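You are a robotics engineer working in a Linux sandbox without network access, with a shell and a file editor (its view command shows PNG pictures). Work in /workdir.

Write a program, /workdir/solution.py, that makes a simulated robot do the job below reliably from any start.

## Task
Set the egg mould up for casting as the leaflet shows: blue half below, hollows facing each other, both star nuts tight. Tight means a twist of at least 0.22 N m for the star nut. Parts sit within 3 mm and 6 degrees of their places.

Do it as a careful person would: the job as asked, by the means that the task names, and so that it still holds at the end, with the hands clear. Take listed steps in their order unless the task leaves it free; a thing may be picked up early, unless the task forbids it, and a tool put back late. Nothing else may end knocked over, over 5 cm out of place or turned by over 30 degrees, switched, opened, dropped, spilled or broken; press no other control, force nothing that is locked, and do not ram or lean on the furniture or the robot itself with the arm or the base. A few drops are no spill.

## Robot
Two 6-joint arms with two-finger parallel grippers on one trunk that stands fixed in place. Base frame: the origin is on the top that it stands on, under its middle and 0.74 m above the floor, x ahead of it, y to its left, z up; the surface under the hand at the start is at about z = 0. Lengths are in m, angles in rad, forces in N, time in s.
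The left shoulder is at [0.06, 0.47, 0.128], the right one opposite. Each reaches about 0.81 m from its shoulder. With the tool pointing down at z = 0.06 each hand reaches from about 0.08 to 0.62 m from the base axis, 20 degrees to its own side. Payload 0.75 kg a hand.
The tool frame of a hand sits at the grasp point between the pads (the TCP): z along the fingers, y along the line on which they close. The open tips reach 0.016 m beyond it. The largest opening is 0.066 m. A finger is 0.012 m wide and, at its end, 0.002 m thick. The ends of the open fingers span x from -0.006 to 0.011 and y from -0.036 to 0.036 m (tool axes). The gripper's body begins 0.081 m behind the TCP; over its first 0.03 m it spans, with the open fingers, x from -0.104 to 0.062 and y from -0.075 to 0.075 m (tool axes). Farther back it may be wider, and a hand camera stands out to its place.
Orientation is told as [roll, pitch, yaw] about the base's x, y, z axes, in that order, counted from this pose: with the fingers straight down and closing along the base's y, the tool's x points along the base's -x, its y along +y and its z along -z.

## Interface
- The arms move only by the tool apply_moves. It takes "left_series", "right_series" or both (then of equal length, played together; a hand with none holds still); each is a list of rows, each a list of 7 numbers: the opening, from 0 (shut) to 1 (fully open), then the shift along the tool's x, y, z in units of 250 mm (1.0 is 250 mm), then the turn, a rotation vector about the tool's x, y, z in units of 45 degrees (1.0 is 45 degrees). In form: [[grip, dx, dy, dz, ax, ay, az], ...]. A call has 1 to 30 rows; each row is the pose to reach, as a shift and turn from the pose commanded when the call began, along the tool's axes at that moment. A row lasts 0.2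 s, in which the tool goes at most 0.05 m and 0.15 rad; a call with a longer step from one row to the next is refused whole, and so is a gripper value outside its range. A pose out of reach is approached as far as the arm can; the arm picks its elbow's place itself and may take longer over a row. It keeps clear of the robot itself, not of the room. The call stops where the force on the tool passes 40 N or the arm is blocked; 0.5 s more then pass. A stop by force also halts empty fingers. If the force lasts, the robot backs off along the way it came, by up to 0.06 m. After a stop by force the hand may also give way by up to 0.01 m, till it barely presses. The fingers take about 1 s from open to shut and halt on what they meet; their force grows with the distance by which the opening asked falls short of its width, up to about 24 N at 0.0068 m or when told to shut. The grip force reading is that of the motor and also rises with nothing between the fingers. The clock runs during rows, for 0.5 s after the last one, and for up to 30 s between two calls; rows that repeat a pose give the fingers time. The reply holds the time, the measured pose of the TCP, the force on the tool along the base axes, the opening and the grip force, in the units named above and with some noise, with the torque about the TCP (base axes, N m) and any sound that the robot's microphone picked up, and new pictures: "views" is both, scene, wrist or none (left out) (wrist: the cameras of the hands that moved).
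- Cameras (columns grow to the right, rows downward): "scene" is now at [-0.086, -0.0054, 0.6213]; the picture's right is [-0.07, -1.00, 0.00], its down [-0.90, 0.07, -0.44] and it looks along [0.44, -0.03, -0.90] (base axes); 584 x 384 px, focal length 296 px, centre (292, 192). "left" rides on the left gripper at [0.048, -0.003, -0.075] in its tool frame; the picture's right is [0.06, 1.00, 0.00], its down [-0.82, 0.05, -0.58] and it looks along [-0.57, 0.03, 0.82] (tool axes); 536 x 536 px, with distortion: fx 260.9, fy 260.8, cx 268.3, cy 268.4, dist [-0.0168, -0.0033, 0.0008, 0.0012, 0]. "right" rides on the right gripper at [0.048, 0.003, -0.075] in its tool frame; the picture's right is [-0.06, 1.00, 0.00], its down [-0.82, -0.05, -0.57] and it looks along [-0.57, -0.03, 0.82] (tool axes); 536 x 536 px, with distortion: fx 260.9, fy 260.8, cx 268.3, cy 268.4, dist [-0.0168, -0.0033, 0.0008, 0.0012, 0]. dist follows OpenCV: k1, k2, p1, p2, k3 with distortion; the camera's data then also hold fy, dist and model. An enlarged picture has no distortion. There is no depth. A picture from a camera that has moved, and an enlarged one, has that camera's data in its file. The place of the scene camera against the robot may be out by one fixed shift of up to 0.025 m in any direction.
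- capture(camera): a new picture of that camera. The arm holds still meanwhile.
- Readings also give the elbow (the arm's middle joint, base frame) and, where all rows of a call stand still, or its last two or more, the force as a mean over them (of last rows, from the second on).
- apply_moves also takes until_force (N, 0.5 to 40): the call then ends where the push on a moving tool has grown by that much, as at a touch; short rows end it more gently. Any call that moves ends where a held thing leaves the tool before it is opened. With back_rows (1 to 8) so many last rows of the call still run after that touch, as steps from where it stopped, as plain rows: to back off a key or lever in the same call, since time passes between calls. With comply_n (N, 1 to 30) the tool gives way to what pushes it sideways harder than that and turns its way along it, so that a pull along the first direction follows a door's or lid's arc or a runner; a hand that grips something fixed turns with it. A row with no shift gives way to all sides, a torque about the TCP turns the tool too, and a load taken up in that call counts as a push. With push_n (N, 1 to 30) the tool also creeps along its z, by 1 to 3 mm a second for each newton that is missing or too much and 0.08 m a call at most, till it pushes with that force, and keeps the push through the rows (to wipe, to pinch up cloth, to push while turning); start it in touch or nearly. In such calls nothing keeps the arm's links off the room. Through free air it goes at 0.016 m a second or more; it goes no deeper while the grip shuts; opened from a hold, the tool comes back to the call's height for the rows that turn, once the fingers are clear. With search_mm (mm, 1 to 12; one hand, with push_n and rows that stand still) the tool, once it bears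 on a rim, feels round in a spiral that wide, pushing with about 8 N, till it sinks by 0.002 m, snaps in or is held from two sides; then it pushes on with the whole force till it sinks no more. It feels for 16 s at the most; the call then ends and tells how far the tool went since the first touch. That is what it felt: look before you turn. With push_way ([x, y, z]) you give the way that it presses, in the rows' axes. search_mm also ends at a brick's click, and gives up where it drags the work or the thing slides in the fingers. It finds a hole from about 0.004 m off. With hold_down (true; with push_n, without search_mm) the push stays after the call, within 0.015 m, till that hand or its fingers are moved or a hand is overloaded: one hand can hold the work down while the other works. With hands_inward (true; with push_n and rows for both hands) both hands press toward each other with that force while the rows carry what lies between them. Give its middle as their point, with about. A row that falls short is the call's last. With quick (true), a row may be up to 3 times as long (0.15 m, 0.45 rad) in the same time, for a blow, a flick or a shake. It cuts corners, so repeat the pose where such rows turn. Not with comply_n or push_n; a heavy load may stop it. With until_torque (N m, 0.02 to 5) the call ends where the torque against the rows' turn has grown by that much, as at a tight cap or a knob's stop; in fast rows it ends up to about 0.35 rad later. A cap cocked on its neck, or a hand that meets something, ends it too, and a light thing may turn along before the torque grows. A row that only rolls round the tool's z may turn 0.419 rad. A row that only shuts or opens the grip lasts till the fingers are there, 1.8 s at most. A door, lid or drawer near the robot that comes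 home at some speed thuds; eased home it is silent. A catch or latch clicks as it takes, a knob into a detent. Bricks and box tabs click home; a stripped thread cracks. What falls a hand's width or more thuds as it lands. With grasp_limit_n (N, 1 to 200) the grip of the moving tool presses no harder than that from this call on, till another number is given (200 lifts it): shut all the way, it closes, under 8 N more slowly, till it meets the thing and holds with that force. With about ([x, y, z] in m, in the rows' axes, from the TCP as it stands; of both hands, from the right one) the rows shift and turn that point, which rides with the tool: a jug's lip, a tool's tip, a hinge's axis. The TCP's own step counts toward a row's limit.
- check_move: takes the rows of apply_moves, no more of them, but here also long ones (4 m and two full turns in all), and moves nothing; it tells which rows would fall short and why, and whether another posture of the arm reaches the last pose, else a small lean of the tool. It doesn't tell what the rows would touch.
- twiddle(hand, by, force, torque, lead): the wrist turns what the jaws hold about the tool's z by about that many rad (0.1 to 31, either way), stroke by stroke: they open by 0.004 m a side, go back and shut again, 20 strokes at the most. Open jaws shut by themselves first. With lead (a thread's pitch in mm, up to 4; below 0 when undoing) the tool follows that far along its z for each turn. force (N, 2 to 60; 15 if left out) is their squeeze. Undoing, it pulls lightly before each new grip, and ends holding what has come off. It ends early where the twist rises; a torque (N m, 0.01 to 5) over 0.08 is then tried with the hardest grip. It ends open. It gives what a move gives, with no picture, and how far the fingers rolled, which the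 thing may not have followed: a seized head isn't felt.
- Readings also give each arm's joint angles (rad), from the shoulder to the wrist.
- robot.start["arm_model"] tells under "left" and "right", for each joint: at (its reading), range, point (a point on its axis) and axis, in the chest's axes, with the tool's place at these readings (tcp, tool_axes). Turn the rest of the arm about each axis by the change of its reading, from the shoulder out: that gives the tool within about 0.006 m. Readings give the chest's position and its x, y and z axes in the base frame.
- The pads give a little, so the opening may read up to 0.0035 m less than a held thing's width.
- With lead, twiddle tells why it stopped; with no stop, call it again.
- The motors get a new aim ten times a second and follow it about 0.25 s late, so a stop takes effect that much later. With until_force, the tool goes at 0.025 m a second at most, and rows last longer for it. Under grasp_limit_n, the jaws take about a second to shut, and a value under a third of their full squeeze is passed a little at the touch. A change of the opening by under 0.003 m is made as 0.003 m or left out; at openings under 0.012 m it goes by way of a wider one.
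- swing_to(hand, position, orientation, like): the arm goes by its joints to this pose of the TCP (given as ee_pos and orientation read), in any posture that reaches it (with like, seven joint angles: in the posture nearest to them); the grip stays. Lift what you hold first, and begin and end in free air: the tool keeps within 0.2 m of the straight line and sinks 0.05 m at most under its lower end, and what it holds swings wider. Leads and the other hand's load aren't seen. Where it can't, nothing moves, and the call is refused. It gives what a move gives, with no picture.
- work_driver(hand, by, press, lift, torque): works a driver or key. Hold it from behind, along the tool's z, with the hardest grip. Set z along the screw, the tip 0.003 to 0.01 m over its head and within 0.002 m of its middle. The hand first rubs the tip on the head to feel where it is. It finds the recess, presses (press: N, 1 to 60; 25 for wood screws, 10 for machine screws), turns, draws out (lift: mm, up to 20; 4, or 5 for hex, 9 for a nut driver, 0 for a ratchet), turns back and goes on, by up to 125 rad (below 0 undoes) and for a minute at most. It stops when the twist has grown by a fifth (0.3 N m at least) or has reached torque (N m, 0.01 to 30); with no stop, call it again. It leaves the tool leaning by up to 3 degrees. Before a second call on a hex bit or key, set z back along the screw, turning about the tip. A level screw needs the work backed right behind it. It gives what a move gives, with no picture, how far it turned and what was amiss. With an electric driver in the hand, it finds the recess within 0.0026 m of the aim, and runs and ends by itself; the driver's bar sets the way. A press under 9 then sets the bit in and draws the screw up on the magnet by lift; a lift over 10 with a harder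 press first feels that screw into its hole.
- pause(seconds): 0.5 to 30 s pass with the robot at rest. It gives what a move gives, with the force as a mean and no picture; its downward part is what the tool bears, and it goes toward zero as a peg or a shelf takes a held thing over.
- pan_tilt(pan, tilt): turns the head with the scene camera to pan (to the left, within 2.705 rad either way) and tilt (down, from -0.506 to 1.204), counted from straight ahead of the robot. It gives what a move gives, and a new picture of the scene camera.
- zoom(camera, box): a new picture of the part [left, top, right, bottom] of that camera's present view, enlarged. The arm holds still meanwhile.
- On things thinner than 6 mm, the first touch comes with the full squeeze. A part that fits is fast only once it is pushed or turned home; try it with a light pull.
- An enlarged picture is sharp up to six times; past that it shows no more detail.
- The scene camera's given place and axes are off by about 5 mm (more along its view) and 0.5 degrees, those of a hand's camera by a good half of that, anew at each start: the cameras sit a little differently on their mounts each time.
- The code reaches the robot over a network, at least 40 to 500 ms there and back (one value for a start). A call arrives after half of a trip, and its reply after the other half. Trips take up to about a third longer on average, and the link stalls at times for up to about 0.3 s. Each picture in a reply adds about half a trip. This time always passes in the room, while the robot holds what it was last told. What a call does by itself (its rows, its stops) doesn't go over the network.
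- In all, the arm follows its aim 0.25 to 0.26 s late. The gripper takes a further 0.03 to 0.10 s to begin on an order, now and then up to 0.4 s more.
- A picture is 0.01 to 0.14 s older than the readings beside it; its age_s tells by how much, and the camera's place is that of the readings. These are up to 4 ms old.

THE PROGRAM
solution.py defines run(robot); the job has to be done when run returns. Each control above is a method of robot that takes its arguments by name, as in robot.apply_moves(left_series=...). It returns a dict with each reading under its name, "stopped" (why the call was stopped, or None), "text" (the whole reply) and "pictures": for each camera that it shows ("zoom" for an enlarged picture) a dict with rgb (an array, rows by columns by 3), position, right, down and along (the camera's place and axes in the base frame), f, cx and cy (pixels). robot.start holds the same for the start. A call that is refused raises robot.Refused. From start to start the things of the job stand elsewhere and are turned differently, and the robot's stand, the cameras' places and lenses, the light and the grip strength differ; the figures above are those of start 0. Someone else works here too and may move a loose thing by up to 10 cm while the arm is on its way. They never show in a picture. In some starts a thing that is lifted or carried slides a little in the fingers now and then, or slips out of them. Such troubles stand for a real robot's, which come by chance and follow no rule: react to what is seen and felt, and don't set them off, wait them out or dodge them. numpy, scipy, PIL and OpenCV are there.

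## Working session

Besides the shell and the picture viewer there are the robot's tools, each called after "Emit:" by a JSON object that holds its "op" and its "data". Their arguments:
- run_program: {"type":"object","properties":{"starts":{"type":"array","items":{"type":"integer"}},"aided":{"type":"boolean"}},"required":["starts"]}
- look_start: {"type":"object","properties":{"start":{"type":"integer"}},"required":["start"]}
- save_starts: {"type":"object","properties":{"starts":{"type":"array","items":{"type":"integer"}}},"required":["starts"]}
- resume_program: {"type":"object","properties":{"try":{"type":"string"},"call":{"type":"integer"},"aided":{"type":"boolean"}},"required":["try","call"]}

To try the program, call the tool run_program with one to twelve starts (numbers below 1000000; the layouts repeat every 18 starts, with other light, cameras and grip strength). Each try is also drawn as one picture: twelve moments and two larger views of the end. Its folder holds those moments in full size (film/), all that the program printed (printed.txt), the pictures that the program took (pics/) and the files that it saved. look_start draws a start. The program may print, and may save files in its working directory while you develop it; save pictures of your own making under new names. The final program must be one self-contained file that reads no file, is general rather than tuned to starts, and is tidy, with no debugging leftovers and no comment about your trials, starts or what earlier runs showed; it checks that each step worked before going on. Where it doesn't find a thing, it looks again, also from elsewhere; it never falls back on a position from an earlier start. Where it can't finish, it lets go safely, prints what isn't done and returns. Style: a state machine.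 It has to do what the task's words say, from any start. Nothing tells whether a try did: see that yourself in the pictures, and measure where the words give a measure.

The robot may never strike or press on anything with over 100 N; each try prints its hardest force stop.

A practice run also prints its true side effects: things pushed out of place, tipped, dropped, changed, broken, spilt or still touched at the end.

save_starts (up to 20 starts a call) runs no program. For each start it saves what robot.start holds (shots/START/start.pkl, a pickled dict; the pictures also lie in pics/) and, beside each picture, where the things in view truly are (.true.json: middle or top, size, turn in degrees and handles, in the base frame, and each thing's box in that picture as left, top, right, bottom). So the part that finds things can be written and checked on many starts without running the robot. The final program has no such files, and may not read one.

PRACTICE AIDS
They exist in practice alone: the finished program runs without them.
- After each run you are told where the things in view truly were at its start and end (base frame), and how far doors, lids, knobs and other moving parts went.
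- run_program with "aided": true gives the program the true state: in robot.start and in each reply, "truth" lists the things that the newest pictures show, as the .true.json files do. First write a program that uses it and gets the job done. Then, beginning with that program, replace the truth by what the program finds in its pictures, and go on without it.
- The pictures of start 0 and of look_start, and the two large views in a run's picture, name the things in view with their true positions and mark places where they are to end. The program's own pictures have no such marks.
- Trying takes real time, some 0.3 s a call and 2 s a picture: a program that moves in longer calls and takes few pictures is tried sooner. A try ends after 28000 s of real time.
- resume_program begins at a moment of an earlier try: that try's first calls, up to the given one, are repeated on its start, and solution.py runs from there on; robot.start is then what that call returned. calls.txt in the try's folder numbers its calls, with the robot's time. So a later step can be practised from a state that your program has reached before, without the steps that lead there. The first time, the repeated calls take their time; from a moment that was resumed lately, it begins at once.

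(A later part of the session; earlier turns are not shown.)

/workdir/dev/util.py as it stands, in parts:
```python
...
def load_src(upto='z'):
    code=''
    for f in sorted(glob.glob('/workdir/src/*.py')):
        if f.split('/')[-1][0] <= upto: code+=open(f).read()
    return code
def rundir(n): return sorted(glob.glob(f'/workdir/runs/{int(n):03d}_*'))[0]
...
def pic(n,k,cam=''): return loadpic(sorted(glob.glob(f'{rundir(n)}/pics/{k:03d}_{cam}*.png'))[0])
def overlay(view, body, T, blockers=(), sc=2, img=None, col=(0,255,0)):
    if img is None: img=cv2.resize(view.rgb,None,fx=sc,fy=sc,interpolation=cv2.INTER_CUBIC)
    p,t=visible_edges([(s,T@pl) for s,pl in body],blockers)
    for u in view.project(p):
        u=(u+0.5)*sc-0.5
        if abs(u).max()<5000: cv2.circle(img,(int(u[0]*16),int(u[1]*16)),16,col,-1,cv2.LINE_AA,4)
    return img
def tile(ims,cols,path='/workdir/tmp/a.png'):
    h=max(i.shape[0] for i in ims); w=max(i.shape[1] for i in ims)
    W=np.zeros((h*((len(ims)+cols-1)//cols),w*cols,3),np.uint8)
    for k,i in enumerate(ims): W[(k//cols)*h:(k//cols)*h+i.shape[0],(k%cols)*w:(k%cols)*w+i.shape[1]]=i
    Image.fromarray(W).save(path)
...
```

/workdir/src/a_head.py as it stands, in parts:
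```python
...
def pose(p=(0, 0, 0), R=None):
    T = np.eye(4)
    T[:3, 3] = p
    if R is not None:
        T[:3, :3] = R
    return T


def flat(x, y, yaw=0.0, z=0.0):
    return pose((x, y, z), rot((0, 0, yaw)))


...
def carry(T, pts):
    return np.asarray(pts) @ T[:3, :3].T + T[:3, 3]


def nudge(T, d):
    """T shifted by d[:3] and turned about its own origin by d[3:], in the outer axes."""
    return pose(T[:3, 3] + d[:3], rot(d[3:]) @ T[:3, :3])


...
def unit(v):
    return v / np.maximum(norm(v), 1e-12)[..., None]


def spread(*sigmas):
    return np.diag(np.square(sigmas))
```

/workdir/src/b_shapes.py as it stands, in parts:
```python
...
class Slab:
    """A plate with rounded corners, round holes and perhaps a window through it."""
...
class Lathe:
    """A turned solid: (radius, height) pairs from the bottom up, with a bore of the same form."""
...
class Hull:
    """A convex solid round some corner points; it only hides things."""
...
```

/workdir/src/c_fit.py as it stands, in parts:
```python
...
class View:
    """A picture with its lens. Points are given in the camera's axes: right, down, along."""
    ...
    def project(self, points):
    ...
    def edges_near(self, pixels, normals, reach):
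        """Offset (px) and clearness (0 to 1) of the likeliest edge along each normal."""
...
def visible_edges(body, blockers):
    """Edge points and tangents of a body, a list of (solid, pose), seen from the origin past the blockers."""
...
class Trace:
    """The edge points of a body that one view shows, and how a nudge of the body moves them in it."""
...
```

View /workdir/tmp/a.png

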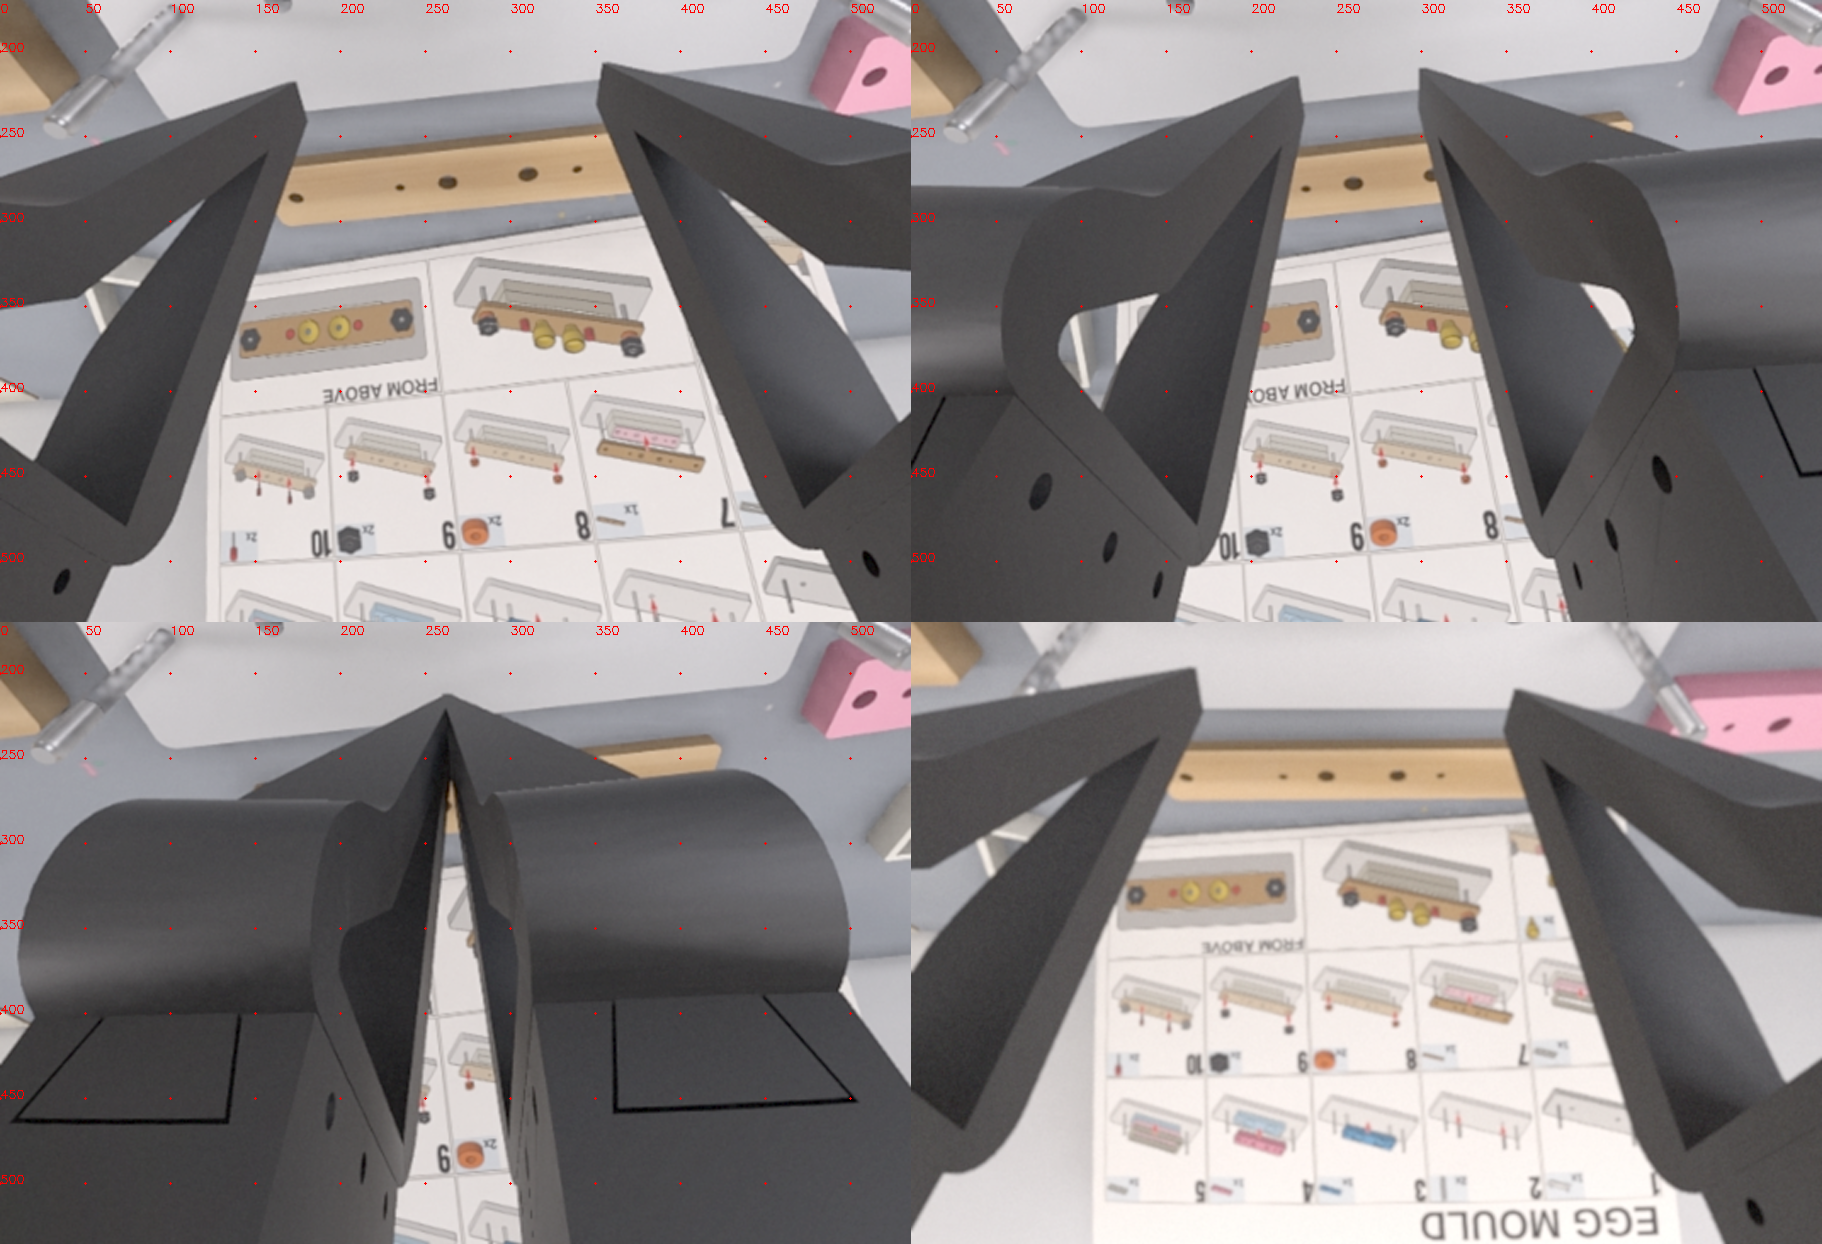

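```bash
cd /workdir; cat > dev/t3.py <<'EOF'
exec(open('/workdir/dev/util.py').read()); exec(load_src('c'))
from scipy.optimize import least_squares
def ori(r): return Rotation.from_euler('xyz',r).as_matrix()@DOWN
def mount(st,h):
    return inv(pose(st[h+'_ee_pos'],ori(st[h+'_orientation'])))@View(st['pictures'][h]).given
M={}
for h in HANDS:
    ms=[mount(pickle.load(open(f'/workdir/shots/{s}/start.pkl','rb')),h) for s in range(18)]
    g=np.array([gap(m,ms[0]) for m in ms]); M[h]=nudge(ms[0],g.mean(0)); print(h,M[h],g.std(0))
print([round(pickle.load(open(f'/workdir/shots/{s}/start.pkl','rb'))['pictures']['right']['f']) for s in range(18)],[round(pickle.load(open(f'/workdir/shots/{s}/start.pkl','rb'))['pictures']['scene']['f']) for s in range(18)])
print({k:v for k,v in pickle.load(open(f'/workdir/shots/3/start.pkl','rb'))['pictures']['right'].items() if k!='rgb'})
v=View(pic(5,32))
obs={'tip+':[(.066,-1,174.1,218.2),(.066,1,354.7,207.1),(.026,-1,227.6,214.7),(.026,1,299.4,210.6)],
'tip-':[(.066,-1,180.6,240.6),(.066,1,351.2,231.2),(.026,-1,231.2,237.6),(.026,1,298.8,233.5)],
'apex':[(.066,-1,157.1,260),(.066,1,374.1,247.1),(.026,-1,218.2,255.9),(.026,1,311.2,251.8)],
'corner':[(.066,-1,74.1,478.2),(.066,1,472.9,468.2),(.026,-1,168.2,477.6),(.026,1,371.8,474.1)],
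'bottom':[(.066,-1,69.4,502.9),(.066,1,476.5,492.4),(.026,-1,167.1,503.5),(.026,1,375.9,498.2)],
'kink':[(.066,-1,45.9,290.6),(.066,1,481.2,265.9),(.026,-1,150,284.1),(.026,1,368.8,274.1)],
'ikink':[(.066,-1,45.9,344.1),(.066,1,487.1,325.3),(.026,-1,150,341.8),(.026,1,368.2,331.2)],
'knuckle':[(.026,-1,111.2,281.2),(.026,1,399.4,265.3),(0,-1,211.8,275.3),(0,1,294.1,270.6)],
'knuckle_out':[(0,-1,75,274.7),(0,1,432,257)],
'hole':[(.066,-1,36.5,512),(.066,1,512,501),(.026,-1,117,492),(.026,1,412,485),(0,-1,213.5,491),],
}
names=list(obs)
def res(x):
    C=inv(nudge(M['right'],x[:6])); r=[x[:3]/0.003*0.3,x[3:6]/0.005*0.3]
    for i,n in enumerate(names):
        P=x[6+3*i:9+3*i]
        for o,s,a,b in obs[n]:
            r.append(v.project(carry(C,[P[0],s*(P[1]+o/2),P[2]]))-(a-.2,b-.2))
        if n=='knuckle_out': r.append([(P[2]-x[6+3*(i-1)+2])*1e3])
    return np.concatenate(r)
x=np.r_[np.zeros(6),np.tile([0,0,0.],len(names))]
s=least_squares(res,x,x_scale=1e-3); print(s.x[:6],np.abs(s.fun).max())
for i,n in enumerate(names): print(n,s.x[6+3*i:9+3*i]*1e3)
EOF
python3 dev/t3.py
```

```text
left [[ 0.0598 -0.8171 -0.5734  0.0474]
 [ 0.9982  0.0488  0.0345 -0.0028]
 [-0.0001 -0.5745  0.8185 -0.0744]
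 [ 0.      0.      0.      1.    ]] [0.0004 0.0006 0.0002 0.0012 0.0011 0.0012]
right [[-0.0598 -0.817  -0.5735  0.0477]
 [ 0.9982 -0.0491 -0.0342  0.0027]
 [-0.0002 -0.5745  0.8185 -0.0757]
 [ 0.      0.      0.      1.    ]] [0.0006 0.0007 0.0002 0.0012 0.0009 0.0009]
[261, 261, 261, 261, 261, 261, 261, 261, 261, 261, 261, 261, 261, 261, 261, 261, 261, 261] [296, 299, 261, 250, 260, 256, 226, 255, 239, 240, 294, 261, 225, 238, 273, 267, 277, 243]
{'position': array([ 0.2971, -0.3344,  0.3548]), 'right': array([ 0.058 ,  0.9983, -0.0062]), 'down': array([ 0.8237, -0.0443,  0.5652]), 'along': array([ 0.564 , -0.0379, -0.8249]), 'f': 260.9, 'cx': 268.3, 'cy': 268.4, 'fy': 260.8, 'dist': array([-0.0168, -0.0033,  0.0008,  0.0012,  0.    ]), 'model': 'radial', 'age_s': 0.042}
[ 0.      0.0001 -0.     -0.0094 -0.0002 -0.0101] 16.49787329290062
tip+ [ 9.601   0.206  14.1719]
tip- [-0.0187  0.1692 14.3164]
apex [ 3.4389  1.9999 -4.4283]
corner [-15.8165   7.3912 -57.4081]
bottom [-18.4373   7.4733 -60.7503]
kink [ 19.2826   6.7666 -38.3847]
ikink [ 12.1027   5.993  -45.41  ]
knuckle [ 28.3905   5.2669 -49.1241]
knuckle_out [ 29.909   21.8401 -49.6905]
hole [-14.1873  12.5327 -61.2776]
```

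```bash
cd /workdir; cat >> src/b_shapes.py <<'EOF'

class Wire:
    """Straight edges that are always in sight."""

    def __init__(self, segments, count=24):
        a, b = np.array(segments).transpose(1, 0, 2)
        s = np.linspace(0.1, 0.9, count)[:, None, None]
        self.points, self.tangents = (a + (b - a) * s).reshape(-1, 3), np.tile(unit(b - a), (count, 1))
        self.low = self.high = np.zeros(3)

    def distance(self, p):
        return np.ones(p.shape[:-1])

    def edges(self, eye):
        return self.points, self.tangents

EOF
cat > dev/t4.py <<'EOF'
exec(open('/workdir/dev/util.py').read()); exec(load_src('c'))
from scipy.optimize import least_squares
def ori(r): return Rotation.from_euler('xyz',r).as_matrix()@DOWN
I=np.eye(4)
M={}
for h,s in (('left',1),('right',-1)):
    M[h]=pose((0.0476,-0.0028*s,-0.075),Rotation.from_matrix([[0.0598*s,-0.817,-0.5735],[0.9982,0.049*s,0.0343*s],[0,-0.5745,0.8185]]).as_matrix())
# tip+, tip-, inner -x far, outer +x far, apex, ikink, corner
P=np.array([[9.6,0.2,14.2],[0,0.2,14.3],[-18.5,6,-45],[17,17,-24],[3.4,2,-4.4],[12.1,6,-45.4],[-15.8,7.4,-57.4]])*MM
segs=[(0,1),(1,2),(0,3)]
def body(P,o): return [(Wire([[(P[i][0],s*(P[i][1]+o/2),P[i][2]) for i in seg] for seg in segs for s in (1,-1)]),I)]
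data=[(View(pic(5,k)),'right',o,0) for k,o in ((32,.066),(34,.046),(35,.026),(36,.013),(39,.066),(40,.066),(52,.066))]
for s in range(18):
    st=pickle.load(open(f'/workdir/shots/{s}/start.pkl','rb'))
    for h in HANDS: data.append((View(st['pictures'][h]),h,.066,len(data)-6))
hand={g:h for v,h,o,g in data}
# rough lines by clicks on picture 32 / 35
cl={(1,2):[(.066,-1,180.6,240.6),(.066,-1,108,462),(.066,1,351.2,231.2),(.066,1,443,459),(.026,-1,231.2,237.6),(.026,-1,186,464),(.026,1,298.8,233.5),(.026,1,356,464)],
    (0,3):[(.066,-1,174.1,218.2),(.066,-1,0,275.9),(.066,1,354.7,207.1),(.066,1,535,250),(.026,-1,227.6,214.7),(.026,-1,66,280),(.026,1,299.4,210.6),(.026,1,457,258)]}
v=data[0][0]
def lined(v,C,a,b,u):
    r=v.rays(u); n=unit(np.cross(carry(C,a),carry(C,b))); return r@n*261
for seg,c in cl.items():
    def res(x):
        r=[]
        for o,s,a,b in c:
            f=lambda p:(p[0],s*(p[1]+o/2),p[2])
            r.append(lined(v,inv(M['right']),f(P[seg[0]]),f([x[0],x[1],P[seg[1]][2]]),[(a,b)])[0])
        return r
    s=least_squares(res,P[seg[1]][:2],x_scale=1e-3); P[seg[1]][:2]=s.x; print(seg,P[seg[1]]*1e3,s.fun)
G=np.zeros((len(hand),6))
for it in range(3):
    obs=[]
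    for v,h,o,g in data:
        C=inv(nudge(M[h],G[g]))
        if it==0:
            # prior about the camera's own place
            J=np.eye(6); r=C[:3,3]; J[:3,3:]=-np.cross(np.eye(3),r).T*-1
            f=Fit([v],body(P,o),C,J@spread(.003,.003,.003,.006,.006,.006)@J.T)
            C=f.pose
            if g>0 or o==.066: G[g]=gap(inv(C),M[h])
        for seg in segs:
            for s in (1,-1):
                fn=lambda p:np.array((p[0],s*(p[1]+o/2),p[2]))
                a,b=fn(P[seg[0]]),fn(P[seg[1]])
                pts=carry(C,a+(b-a)*np.linspace(.1,.9,16)[:,None])
                t=Trace(v,pts,np.tile(unit(pts[-1]-pts[0]),(16,1)),C[:3,3])
                if len(t.pixels)<3: continue
                off,c=v.edges_near(t.pixels,t.normals,3 if it==0 else 2)
                k=c>0.5
                if k.sum(): obs.append((v.rays((t.pixels+t.normals*off[:,None])[k]),h,o,g,seg,s))
    def unpack(x):
        Q=P.copy(); Q[:2]=x[:6].reshape(2,3); Q[2:4,:2]=x[6:10].reshape(2,2); return Q,x[10:].reshape(-1,6)
    def res(x):
        Q,G=unpack(x); Cs={g:inv(nudge(M[h],G[g])) for g,h in hand.items()}; r=[(G/([.003]*3+[.005]*3)).ravel()*0.6]
        for rays,h,o,g,seg,s in obs:
            fn=lambda p:np.array((p[0],s*(p[1]+o/2),p[2]))
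            n=unit(np.cross(carry(Cs[g],fn(Q[seg[0]])),carry(Cs[g],fn(Q[seg[1]])))); e=rays@n*261
            r.append(e/(1+(e/0.7)**2)**0.25)
        return np.concatenate(r)
    s=least_squares(res,np.r_[P[:2].ravel(),P[2:4,:2].ravel(),G.ravel()],x_scale=1e-3,max_nfev=8); P,G=unpack(s.x)
    print(it,P[:4]*1e3,np.std(s.fun),G.mean(0),G.std(0))
print(G[0]); print(G[1:9]*1e3)
pickle.dump((P,G),open('/workdir/tmp/fing.pkl','wb'))
tile([overlay(v,body(P,o),inv(nudge(M[h],G[g])),sc=1)[150:] for v,h,o,g in (data[0],data[2],data[9],data[12],data[20],data[31])],3)
EOF
time python3 dev/t4.py
```

```text
(1, 2) [-20.8712   5.6476 -45.    ] [2.3134 2.2007 3.0834 4.2878 2.6954 5.7592 3.167  3.4562]
(0, 3) [ 16.3045  21.2329 -24.    ] [0.6779 1.612  0.1353 2.4274 1.1924 1.2574 0.7466 0.5959]
0 [[  8.9165   0.1626  16.2325]
 [ -1.0653  -0.1939  15.4121]
 [-23.4329   6.1558 -45.    ]
 [ 16.345   20.1035 -24.    ]] 0.18602489815873952 [ 0.      0.0003  0.      0.0005  0.     -0.0004] [0.0027 0.0016 0.0029 0.0036 0.0025 0.004 ]
1 [[  8.8699   0.2013  16.3522]
 [ -1.1034  -0.1716  15.4612]
 [-23.444    6.1676 -45.    ]
 [ 16.3735  19.9924 -24.    ]] 0.17848519782090638 [ 0.      0.0003  0.      0.0004  0.     -0.0005] [0.0027 0.0016 0.0029 0.0035 0.0025 0.004 ]
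2 [[  8.8786   0.1928  16.3307]
 [ -1.1025  -0.173   15.4567]
 [-23.448    6.1694 -45.    ]
 [ 16.3657  20.0188 -24.    ]] 0.18124662958399068 [ 0.      0.0003  0.      0.0004  0.     -0.0005] [0.0027 0.0016 0.0029 0.0035 0.0025 0.004 ]
[-0.0014  0.0012  0.0009 -0.0032  0.0021  0.0019]
[[-2.4026 -0.6691  2.0945  3.8409 -0.6631 -4.2722]
 [ 2.4755 -1.9956 -5.6864  1.9245  2.5402 -2.6455]
 [-2.0563  1.8701  5.2887 -1.8858 -2.5634 -6.5571]
 [ 3.8087 -0.7717 -1.6546 -1.0578 -4.604   7.654 ]
 [-4.9961  2.3663  2.684  -2.1675 -1.0002 -7.6027]
 [-1.3667  1.3329  0.9523 -2.0535  2.225   2.6698]
 [-0.6841  0.3105  2.7143 -6.3196  3.0298  5.602 ]
 [-2.6493 -3.299   2.2124  4.5824 -1.3026  4.014 ]]
real	0m44.782s
user	0m51.835s
sys	0m0.937s
```

View /workdir/tmp/a.png

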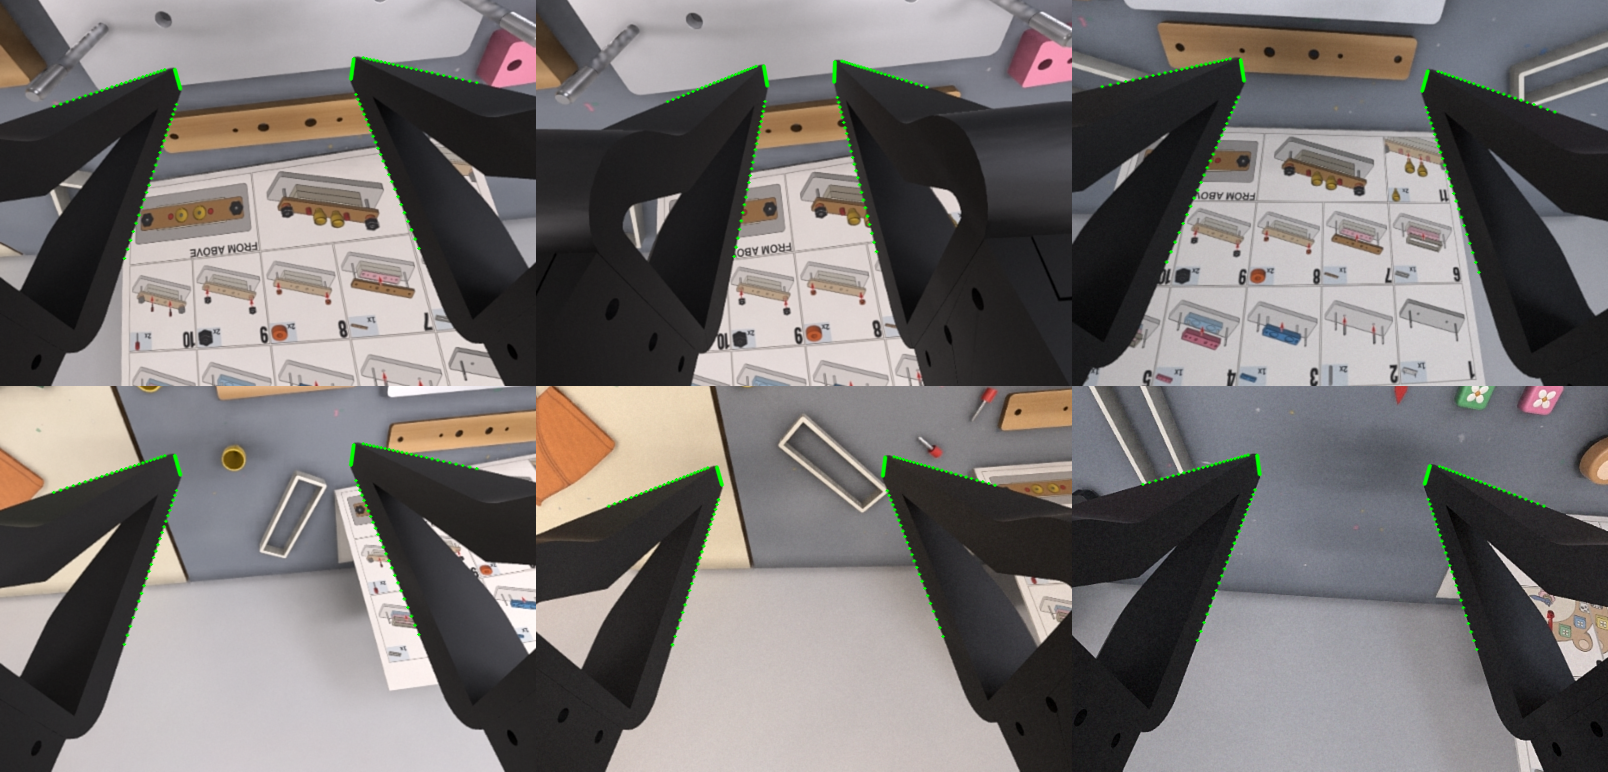

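```bash
cd /workdir; cat >> dev/util.py <<'EOF'
def dimfit(make, dims, free, data, its=6, reach=(2.5,2,1.5,1,.7,.5), show=True):
    """data: list of [views, T, prior, blockers]"""
    from scipy.spatial import cKDTree
    dims=dict(dims)
    G=[d[1] for d in data]
    Ts=[Fit(d[0],make(**dims),d[1],d[2],d[3]).pose for d in data]
    for it in range(its):
        b0=make(**dims); bs=[make(**{**dims,k:dims[k]+0.01}) for k in free]
        n=len(free); H=np.eye(n)*0.1; g=np.zeros(n); keep=[]
        for (views,_,prior,bl),T,G0 in zip(data,Ts,G):
            p,t=visible_edges([(s,T@pl) for s,pl in b0],bl)
            trees=[]
            for b in bs:
                q=np.vstack([carry(T@pl,s.edges(inv(T@pl)[:3,3])[0]) for s,pl in b]); trees.append((q,cKDTree(q)))
            A=[];r=[];w=[]
            for v in views:
                tr=Trace(v,p,t,T[:3,3])
                if len(tr.pixels)<5: continue
                rc=reach[min(it,len(reach)-1)]
                off,c=v.edges_near(tr.pixels,tr.normals,max(rc*MM*np.median(tr.scale),1.5+rc))
                D=np.stack([((v.project(q[k.query(tr.points)[1]])-tr.pixels)*tr.normals).sum(1)/0.01 for q,k in trees],1)
                D=np.where(np.abs(D)>3*tr.scale[:,None]*MM,0,D)
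                nz=np.hypot(0.3,0.08*MM*tr.scale)
                A.append(np.c_[D,tr.across]/nz[:,None]); r.append(off/nz); w.append(c/(1+(off/nz/(6*rc))**2))
            A=np.vstack(A);r=np.concatenate(r);w=np.concatenate(w)*0.3
            Hh=(A.T*w)@A; gg=(A.T*w)@r; S=np.linalg.inv(prior); Hh[n:,n:]+=S; gg[n:]-=S@gap(T,G0)
            K=np.linalg.inv(Hh[n:,n:]); H+=Hh[:n,:n]-Hh[:n,n:]@K@Hh[n:,:n]; g+=gg[:n]-Hh[:n,n:]@K@gg[n:]; keep.append((K,gg[n:],Hh[n:,:n]))
        d=np.linalg.solve(H,g)
        for k,x in zip(free,d): dims[k]+=x
        Ts=[nudge(T,K@(a-B@d)) for T,(K,a,B) in zip(Ts,keep)]
    print({k:(round(float(dims[k]),2),round(float(s),2)) for k,s in zip(free,np.sqrt(np.diag(np.linalg.inv(H))))})
    return dims,Ts
def ori(r): 
    from scipy.spatial.transform import Rotation
    return Rotation.from_euler('xyz',r).as_matrix()@np.diag([-1.,1,-1])
EOF
cat > dev/t5.py <<'EOF'
exec(open('/workdir/dev/util.py').read()); exec(load_src('c'))
I=np.eye(4)
M={}
for h,s in (('left',1),('right',-1)):
    M[h]=pose((0.0476,-0.0028*s,-0.075),Rotation.from_matrix([[0.0598*s,-0.817,-0.5735],[0.9982,0.049*s,0.0343*s],[0,-0.5745,0.8185]]).as_matrix())
BLADE=np.array([(8.9,0,16.4),(-1.1,-.2,15.5),(8.9,1,16.4),(-1.1,1,15.5),(19,27,-38),(-21,27,-38),(19,5.5,-38),(-23.4,6.1,-45),(-23,7.5,-61),(-23,27,-61),(19,6,-61),(19,27,-61)])*MM
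KN=np.array([(x,y,z) for x,z in ((19,-40),(27,-46),(29,-52),(27,-59),(15,-80),(-20,-80),(-20,-60)) for y in (5,27)])*MM
def fingers(h,o,m=3.5*MM):
    return [(Hull(P*(1,s,1)+(0,s*o/2,0)),inv(M[h]),m) for P in (BLADE,KN) for s in (1,-1)]
def prior(a=0.012,b=0.05): return spread(a,a,a,b,b,b)
def item(run,ks,h,W,o=.066,a=0.012,b=.05):
    vs=[View(pic(run,k)) for k in ks]
    return [vs,inv(vs[0].given)@W,prior(a,b),fingers(h,o) if h else []]
def base(h=12,hx=72,hd=11,sx=116,sd=7.5,top=90,c=8,L=300,W=110,cd=6,ch=1.5):
    return [(Slab(L,W,h,c,[(hx,0,hd),(-hx,0,hd)]),I)]+[(Lathe([(sd/2,h),(sd/2,top-ch),(cd/2,top)],at=(x,0),rings=[2]),I) for x in (sx,-sx)]
if __name__=='__main__':
    B=flat(0.323,-0.012,-np.pi/2)
    data=[item(5,[k],'right',B) for k in (1,2,3,5,6,7,9,11,13,14,17,19,20,32)]+[item(5,[k],'left',B) for k in (58,59,61,62,63,65,66,67,69,70,71,74,76,77)]+[item(3,[4],None,B,a=.015,b=.01)]
    d=dict(h=14,hx=72,hd=11,sx=116,sd=7.5,top=90,c=8,W=110,cd=6)
    for _ in range(2): d,Ts=dimfit(base,d,list(d),data)
    tile([overlay(data[i][0][0],base(**d),Ts[i],data[i][3],sc=1.6)[:500] for i in (0,4,8,13,23,28)],2)
EOF
time python3 dev/t5.py
```

```text
{'h': (16.97, 0.07), 'hx': (73.97, 0.03), 'hd': (10.96, 0.03), 'sx': (117.49, 0.04), 'sd': (7.24, 0.03), 'top': (93.57, 0.09), 'c': (8.49, 0.11), 'W': (109.77, 0.03), 'cd': (6.93, 0.05)}
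{'h': (17.16, 0.07), 'hx': (73.95, 0.03), 'hd': (10.96, 0.03), 'sx': (117.75, 0.04), 'sd': (7.45, 0.02), 'top': (95.01, 0.09), 'c': (8.39, 0.11), 'W': (109.74, 0.03), 'cd': (7.02, 0.05)}
real	0m13.558s
user	0m19.351s
sys	0m0.527s
```

View /workdir/tmp/a.png

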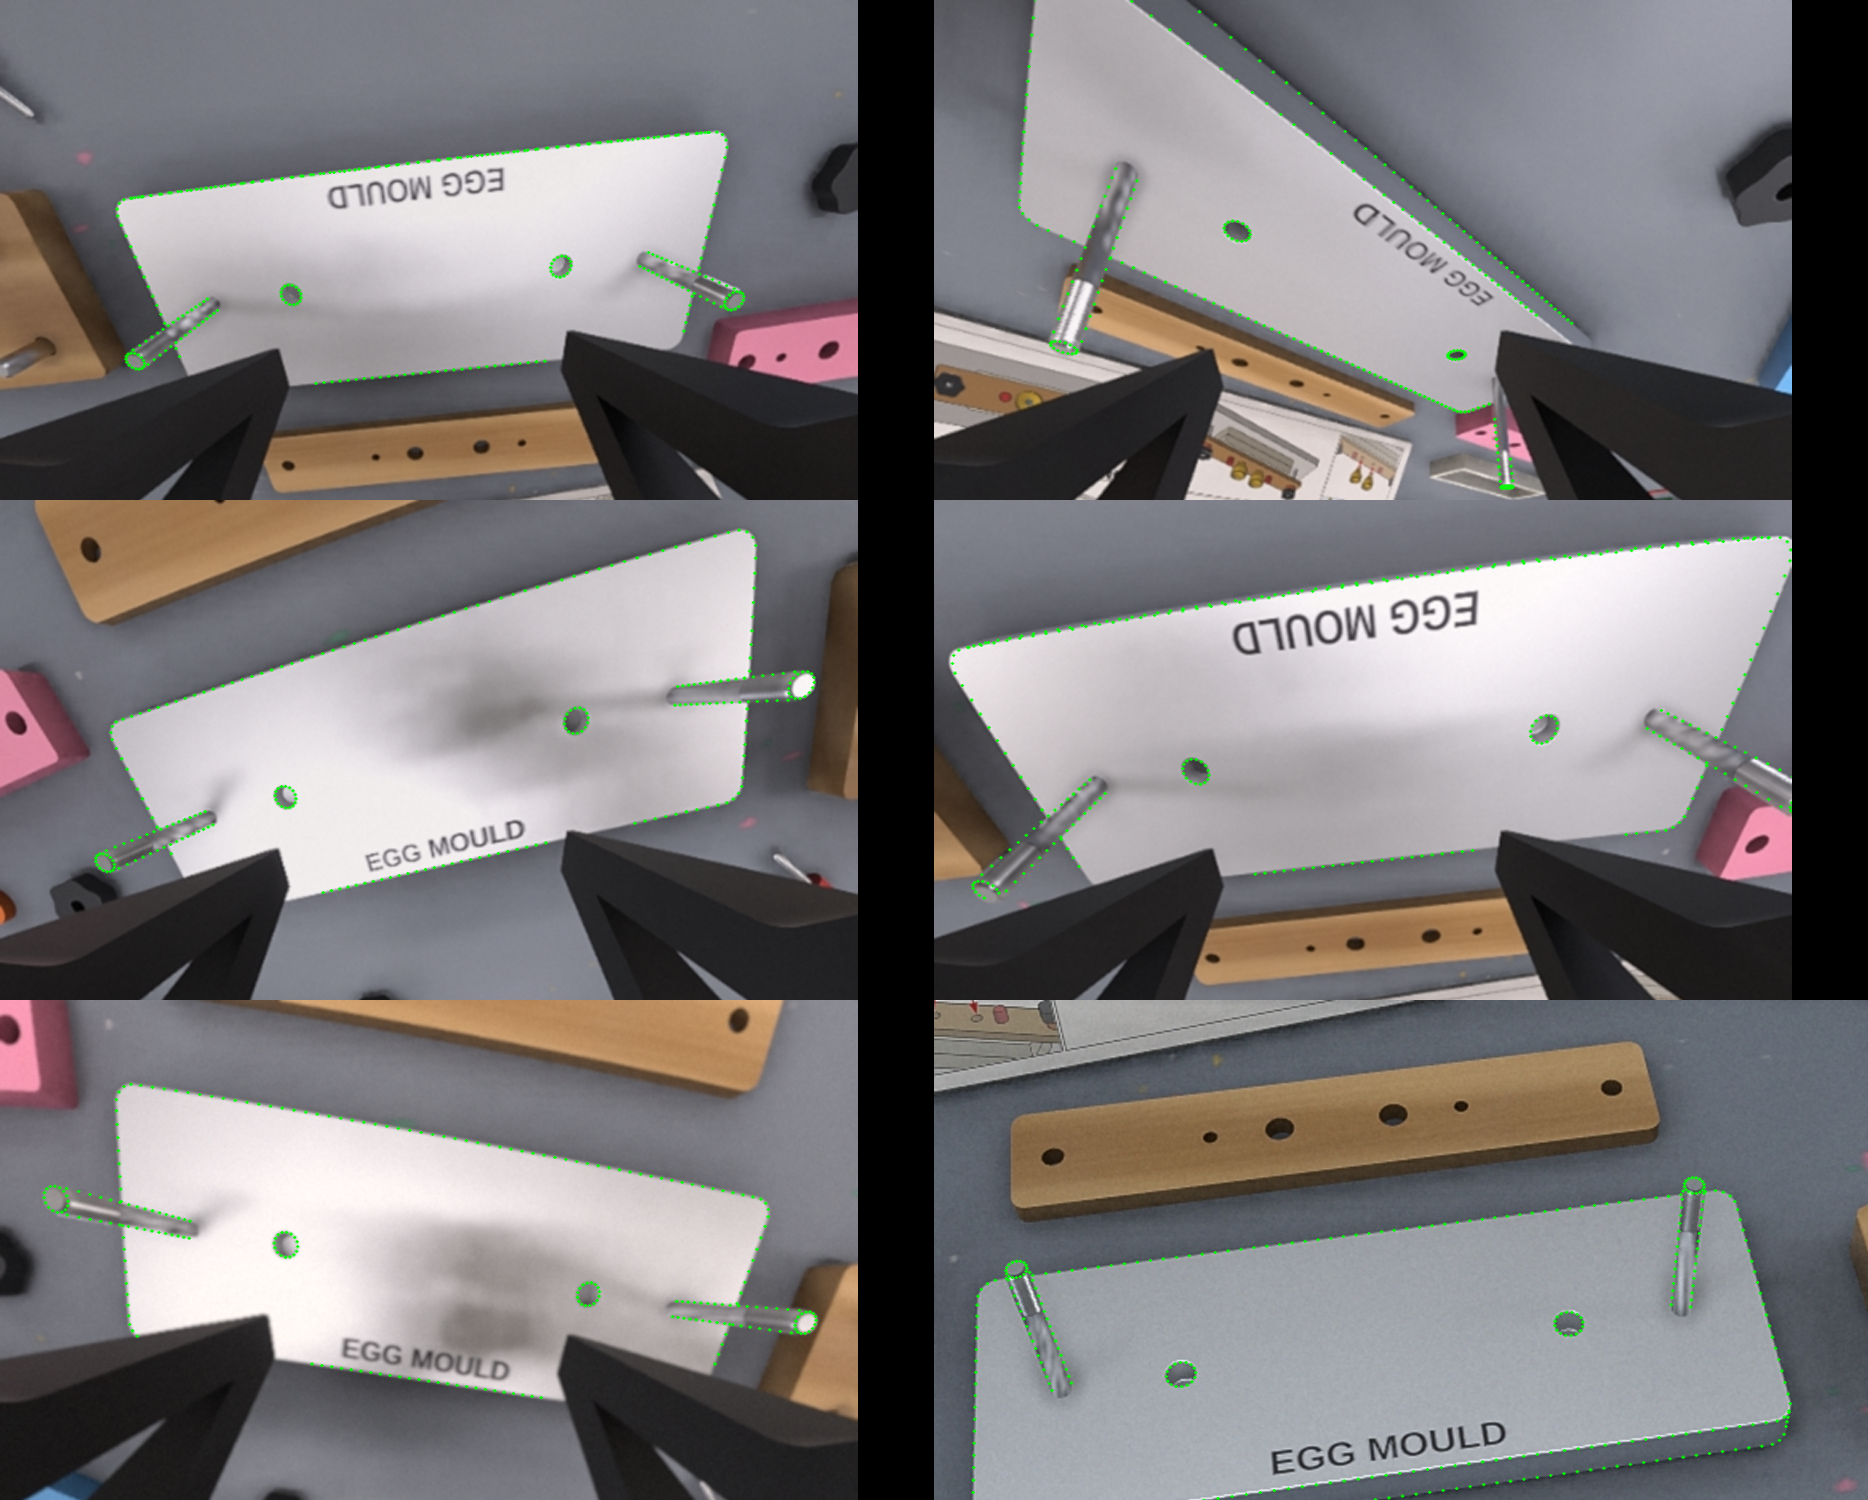

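```bash
cd /workdir; cat > dev/t6.py <<'EOF'
exec(open('/workdir/dev/t5.py').read().split("if __name__")[0])
B=flat(0.323,-0.012,-np.pi/2)
data=[item(5,[k],'right',B) for k in (1,2,3,5,6,7,9,11,13,14,17,19,20,32)]+[item(5,[k],'left',B) for k in (58,59,61,62,63,65,66,67,69,70,71,74,76,77)]+[item(3,[4],None,B,a=.015,b=.01)]
d=dict(h=18,hx=74,hd=11,sx=118,sd=7.7,top=98,c=8,W=110,cd=6.5)
for _ in range(2): d,Ts=dimfit(base,d,list(d),data)
ims=[]
def do(make,d,data,show=(0,),n=2,sc=1):
    for _ in range(n): d,Ts=dimfit(make,d,list(d),data)
    for i in show: ims.append(overlay(data[i][0][-1],make(**d),Ts[i],data[i][3],sc=sc))
def plate(h=10,W=50,c=5,x1=118,d1=9.5,x2=54,d2=7,x3=25,d3=12): return [(Slab(270,W,h,c,[(s*x,0,dd) for x,dd in ((x1,d1),(x2,d2),(x3,d3)) for s in (1,-1)]),I)]
W=flat(.446,-.007,-np.pi/2)
do(plate,dict(h=10,W=50,c=5,x1=118,d1=9.5,x2=54,d2=6.5,x3=24,d3=12),[item(5,[k],'right',W) for k in (39,5,7,11,14,19)]+[item(3,[4],None,W,a=.015,b=.01),item(3,[10,11],'right',W)],(0,7))
def pink(h=22,W=44,c=2,x1=74,d1=11,x2=54,d2=6,x3=24,d3=12): return [(Slab(170,W,h,c,[(s*x,0,dd) for x,dd in ((x1,d1),(x2,d2),(x3,d3)) for s in (1,-1)]),I)]
W=flat(.385,.255,-86*DEG)
do(pink,dict(h=22,W=44,c=2.5,x1=74,d1=11,x2=54,d2=6,x3=24,d3=12),[item(5,[k],'left',W) for k in (88,89,93)]+[item(3,[20,21],'left',W)],(0,))
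def jack(h=21,W=57,c=2,l=171,w=45): return [(Slab(183,W,h,c,window=(l,w)),I)]
W=flat(.503,.36,92*DEG)
do(jack,dict(h=21,W=57,c=2.5,l=171,w=45),[item(5,[k],'left',W) for k in (91,92,89)]+[item(3,[22,23],'left',W)],(0,))
def block(h=24,W=100,L=180,c=6,x1=68,d1=11,y=27,x2=0,d2=6,x3=65,d3=12): return [(Slab(L,W,h,c,[(x,s*y,dd) for x,dd in ((-x1,d1),(x2,d2),(x3,d3)) for s in (1,-1)]),I)]
W=flat(.308,-.302,-90*DEG)
print([t for s in (5,) for t in json.load(open(f'/workdir/shots/{s}/pics/000_scene.true.json'))['things'] if t['name']=='pin block'])
log=pickle.load(open(rundir(2)+'/log.pkl','rb')) if False else None
do(block,dict(h=24,W=100,L=180,c=6,x1=68,d1=11,y=27,x2=0,d2=6,x3=65,d3=12),[item(5,[k],'right',W) for k in (50,40,0 if False else 19)]+[item(3,[15,16],'right',W)],(0,3))
tile(ims,3)
EOF
time python3 dev/t6.py
```

```text
{'h': (17.17, 0.07), 'hx': (73.96, 0.03), 'hd': (10.96, 0.03), 'sx': (117.81, 0.03), 'sd': (7.54, 0.02), 'top': (95.89, 0.09), 'c': (8.39, 0.11), 'W': (109.76, 0.03), 'cd': (5.76, 0.04)}
{'h': (17.18, 0.07), 'hx': (73.96, 0.03), 'hd': (10.96, 0.03), 'sx': (117.82, 0.04), 'sd': (7.54, 0.02), 'top': (95.84, 0.09), 'c': (8.41, 0.11), 'W': (109.76, 0.03), 'cd': (5.79, 0.04)}
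{'h': (9.84, 0.09), 'W': (50.08, 0.11), 'c': (7.15, 0.21), 'x1': (117.91, 0.07), 'd1': (8.67, 0.08), 'x2': (52.96, 0.06), 'd2': (5.39, 0.07), 'x3': (23.99, 0.05), 'd3': (11.58, 0.06)}
{'h': (9.85, 0.09), 'W': (50.07, 0.11), 'c': (7.15, 0.21), 'x1': (117.91, 0.07), 'd1': (8.67, 0.08), 'x2': (52.96, 0.06), 'd2': (5.39, 0.07), 'x3': (23.99, 0.05), 'd3': (11.58, 0.06)}
{'h': (21.94, 0.18), 'W': (44.08, 0.1), 'c': (3.58, 0.26), 'x1': (73.86, 0.09), 'd1': (10.25, 0.09), 'x2': (52.89, 0.07), 'd2': (5.37, 0.06), 'x3': (23.96, 0.05), 'd3': (11.37, 0.07)}
{'h': (21.93, 0.18), 'W': (44.08, 0.1), 'c': (3.61, 0.26), 'x1': (73.85, 0.09), 'd1': (10.25, 0.09), 'x2': (52.88, 0.07), 'd2': (5.37, 0.06), 'x3': (23.96, 0.05), 'd3': (11.38, 0.07)}
{'h': (18.8, 0.17), 'W': (57.45, 0.11), 'c': (4.38, 0.27), 'l': (171.08, 0.19), 'w': (45.19, 0.1)}
{'h': (18.71, 0.17), 'W': (57.5, 0.11), 'c': (4.39, 0.27), 'l': (171.06, 0.19), 'w': (45.24, 0.1)}
[{'name': 'pin block', 'centre': [0.326, -0.293, 0.012], 'size': [0.19, 0.1, 0.024], 'yaw': -81.0, 'tilt': 0, 'foot_top_z': [0.0, 0.024], 'box': [382, 140, 465, 178]}]
{'h': (23.46, 0.3), 'W': (99.19, 1.16), 'L': (186.87, 2.15), 'c': (6.25, 0.22), 'x1': (74.91, 0.87), 'd1': (6.82, 0.17), 'y': (26.78, 0.32), 'x2': (-7.29, 0.18), 'd2': (6.47, 0.1), 'x3': (60.13, 0.74), 'd3': (12.22, 0.19)}
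{'h': (23.7, 0.3), 'W': (99.96, 1.15), 'L': (189.75, 2.17), 'c': (6.25, 0.21), 'x1': (75.88, 0.87), 'd1': (4.09, 0.16), 'y': (27.0, 0.31), 'x2': (-7.94, 0.15), 'd2': (6.54, 0.1), 'x3': (59.99, 0.7), 'd3': (12.3, 0.19)}
real	0m17.871s
user	0m27.425s
sys	0m0.555s
```

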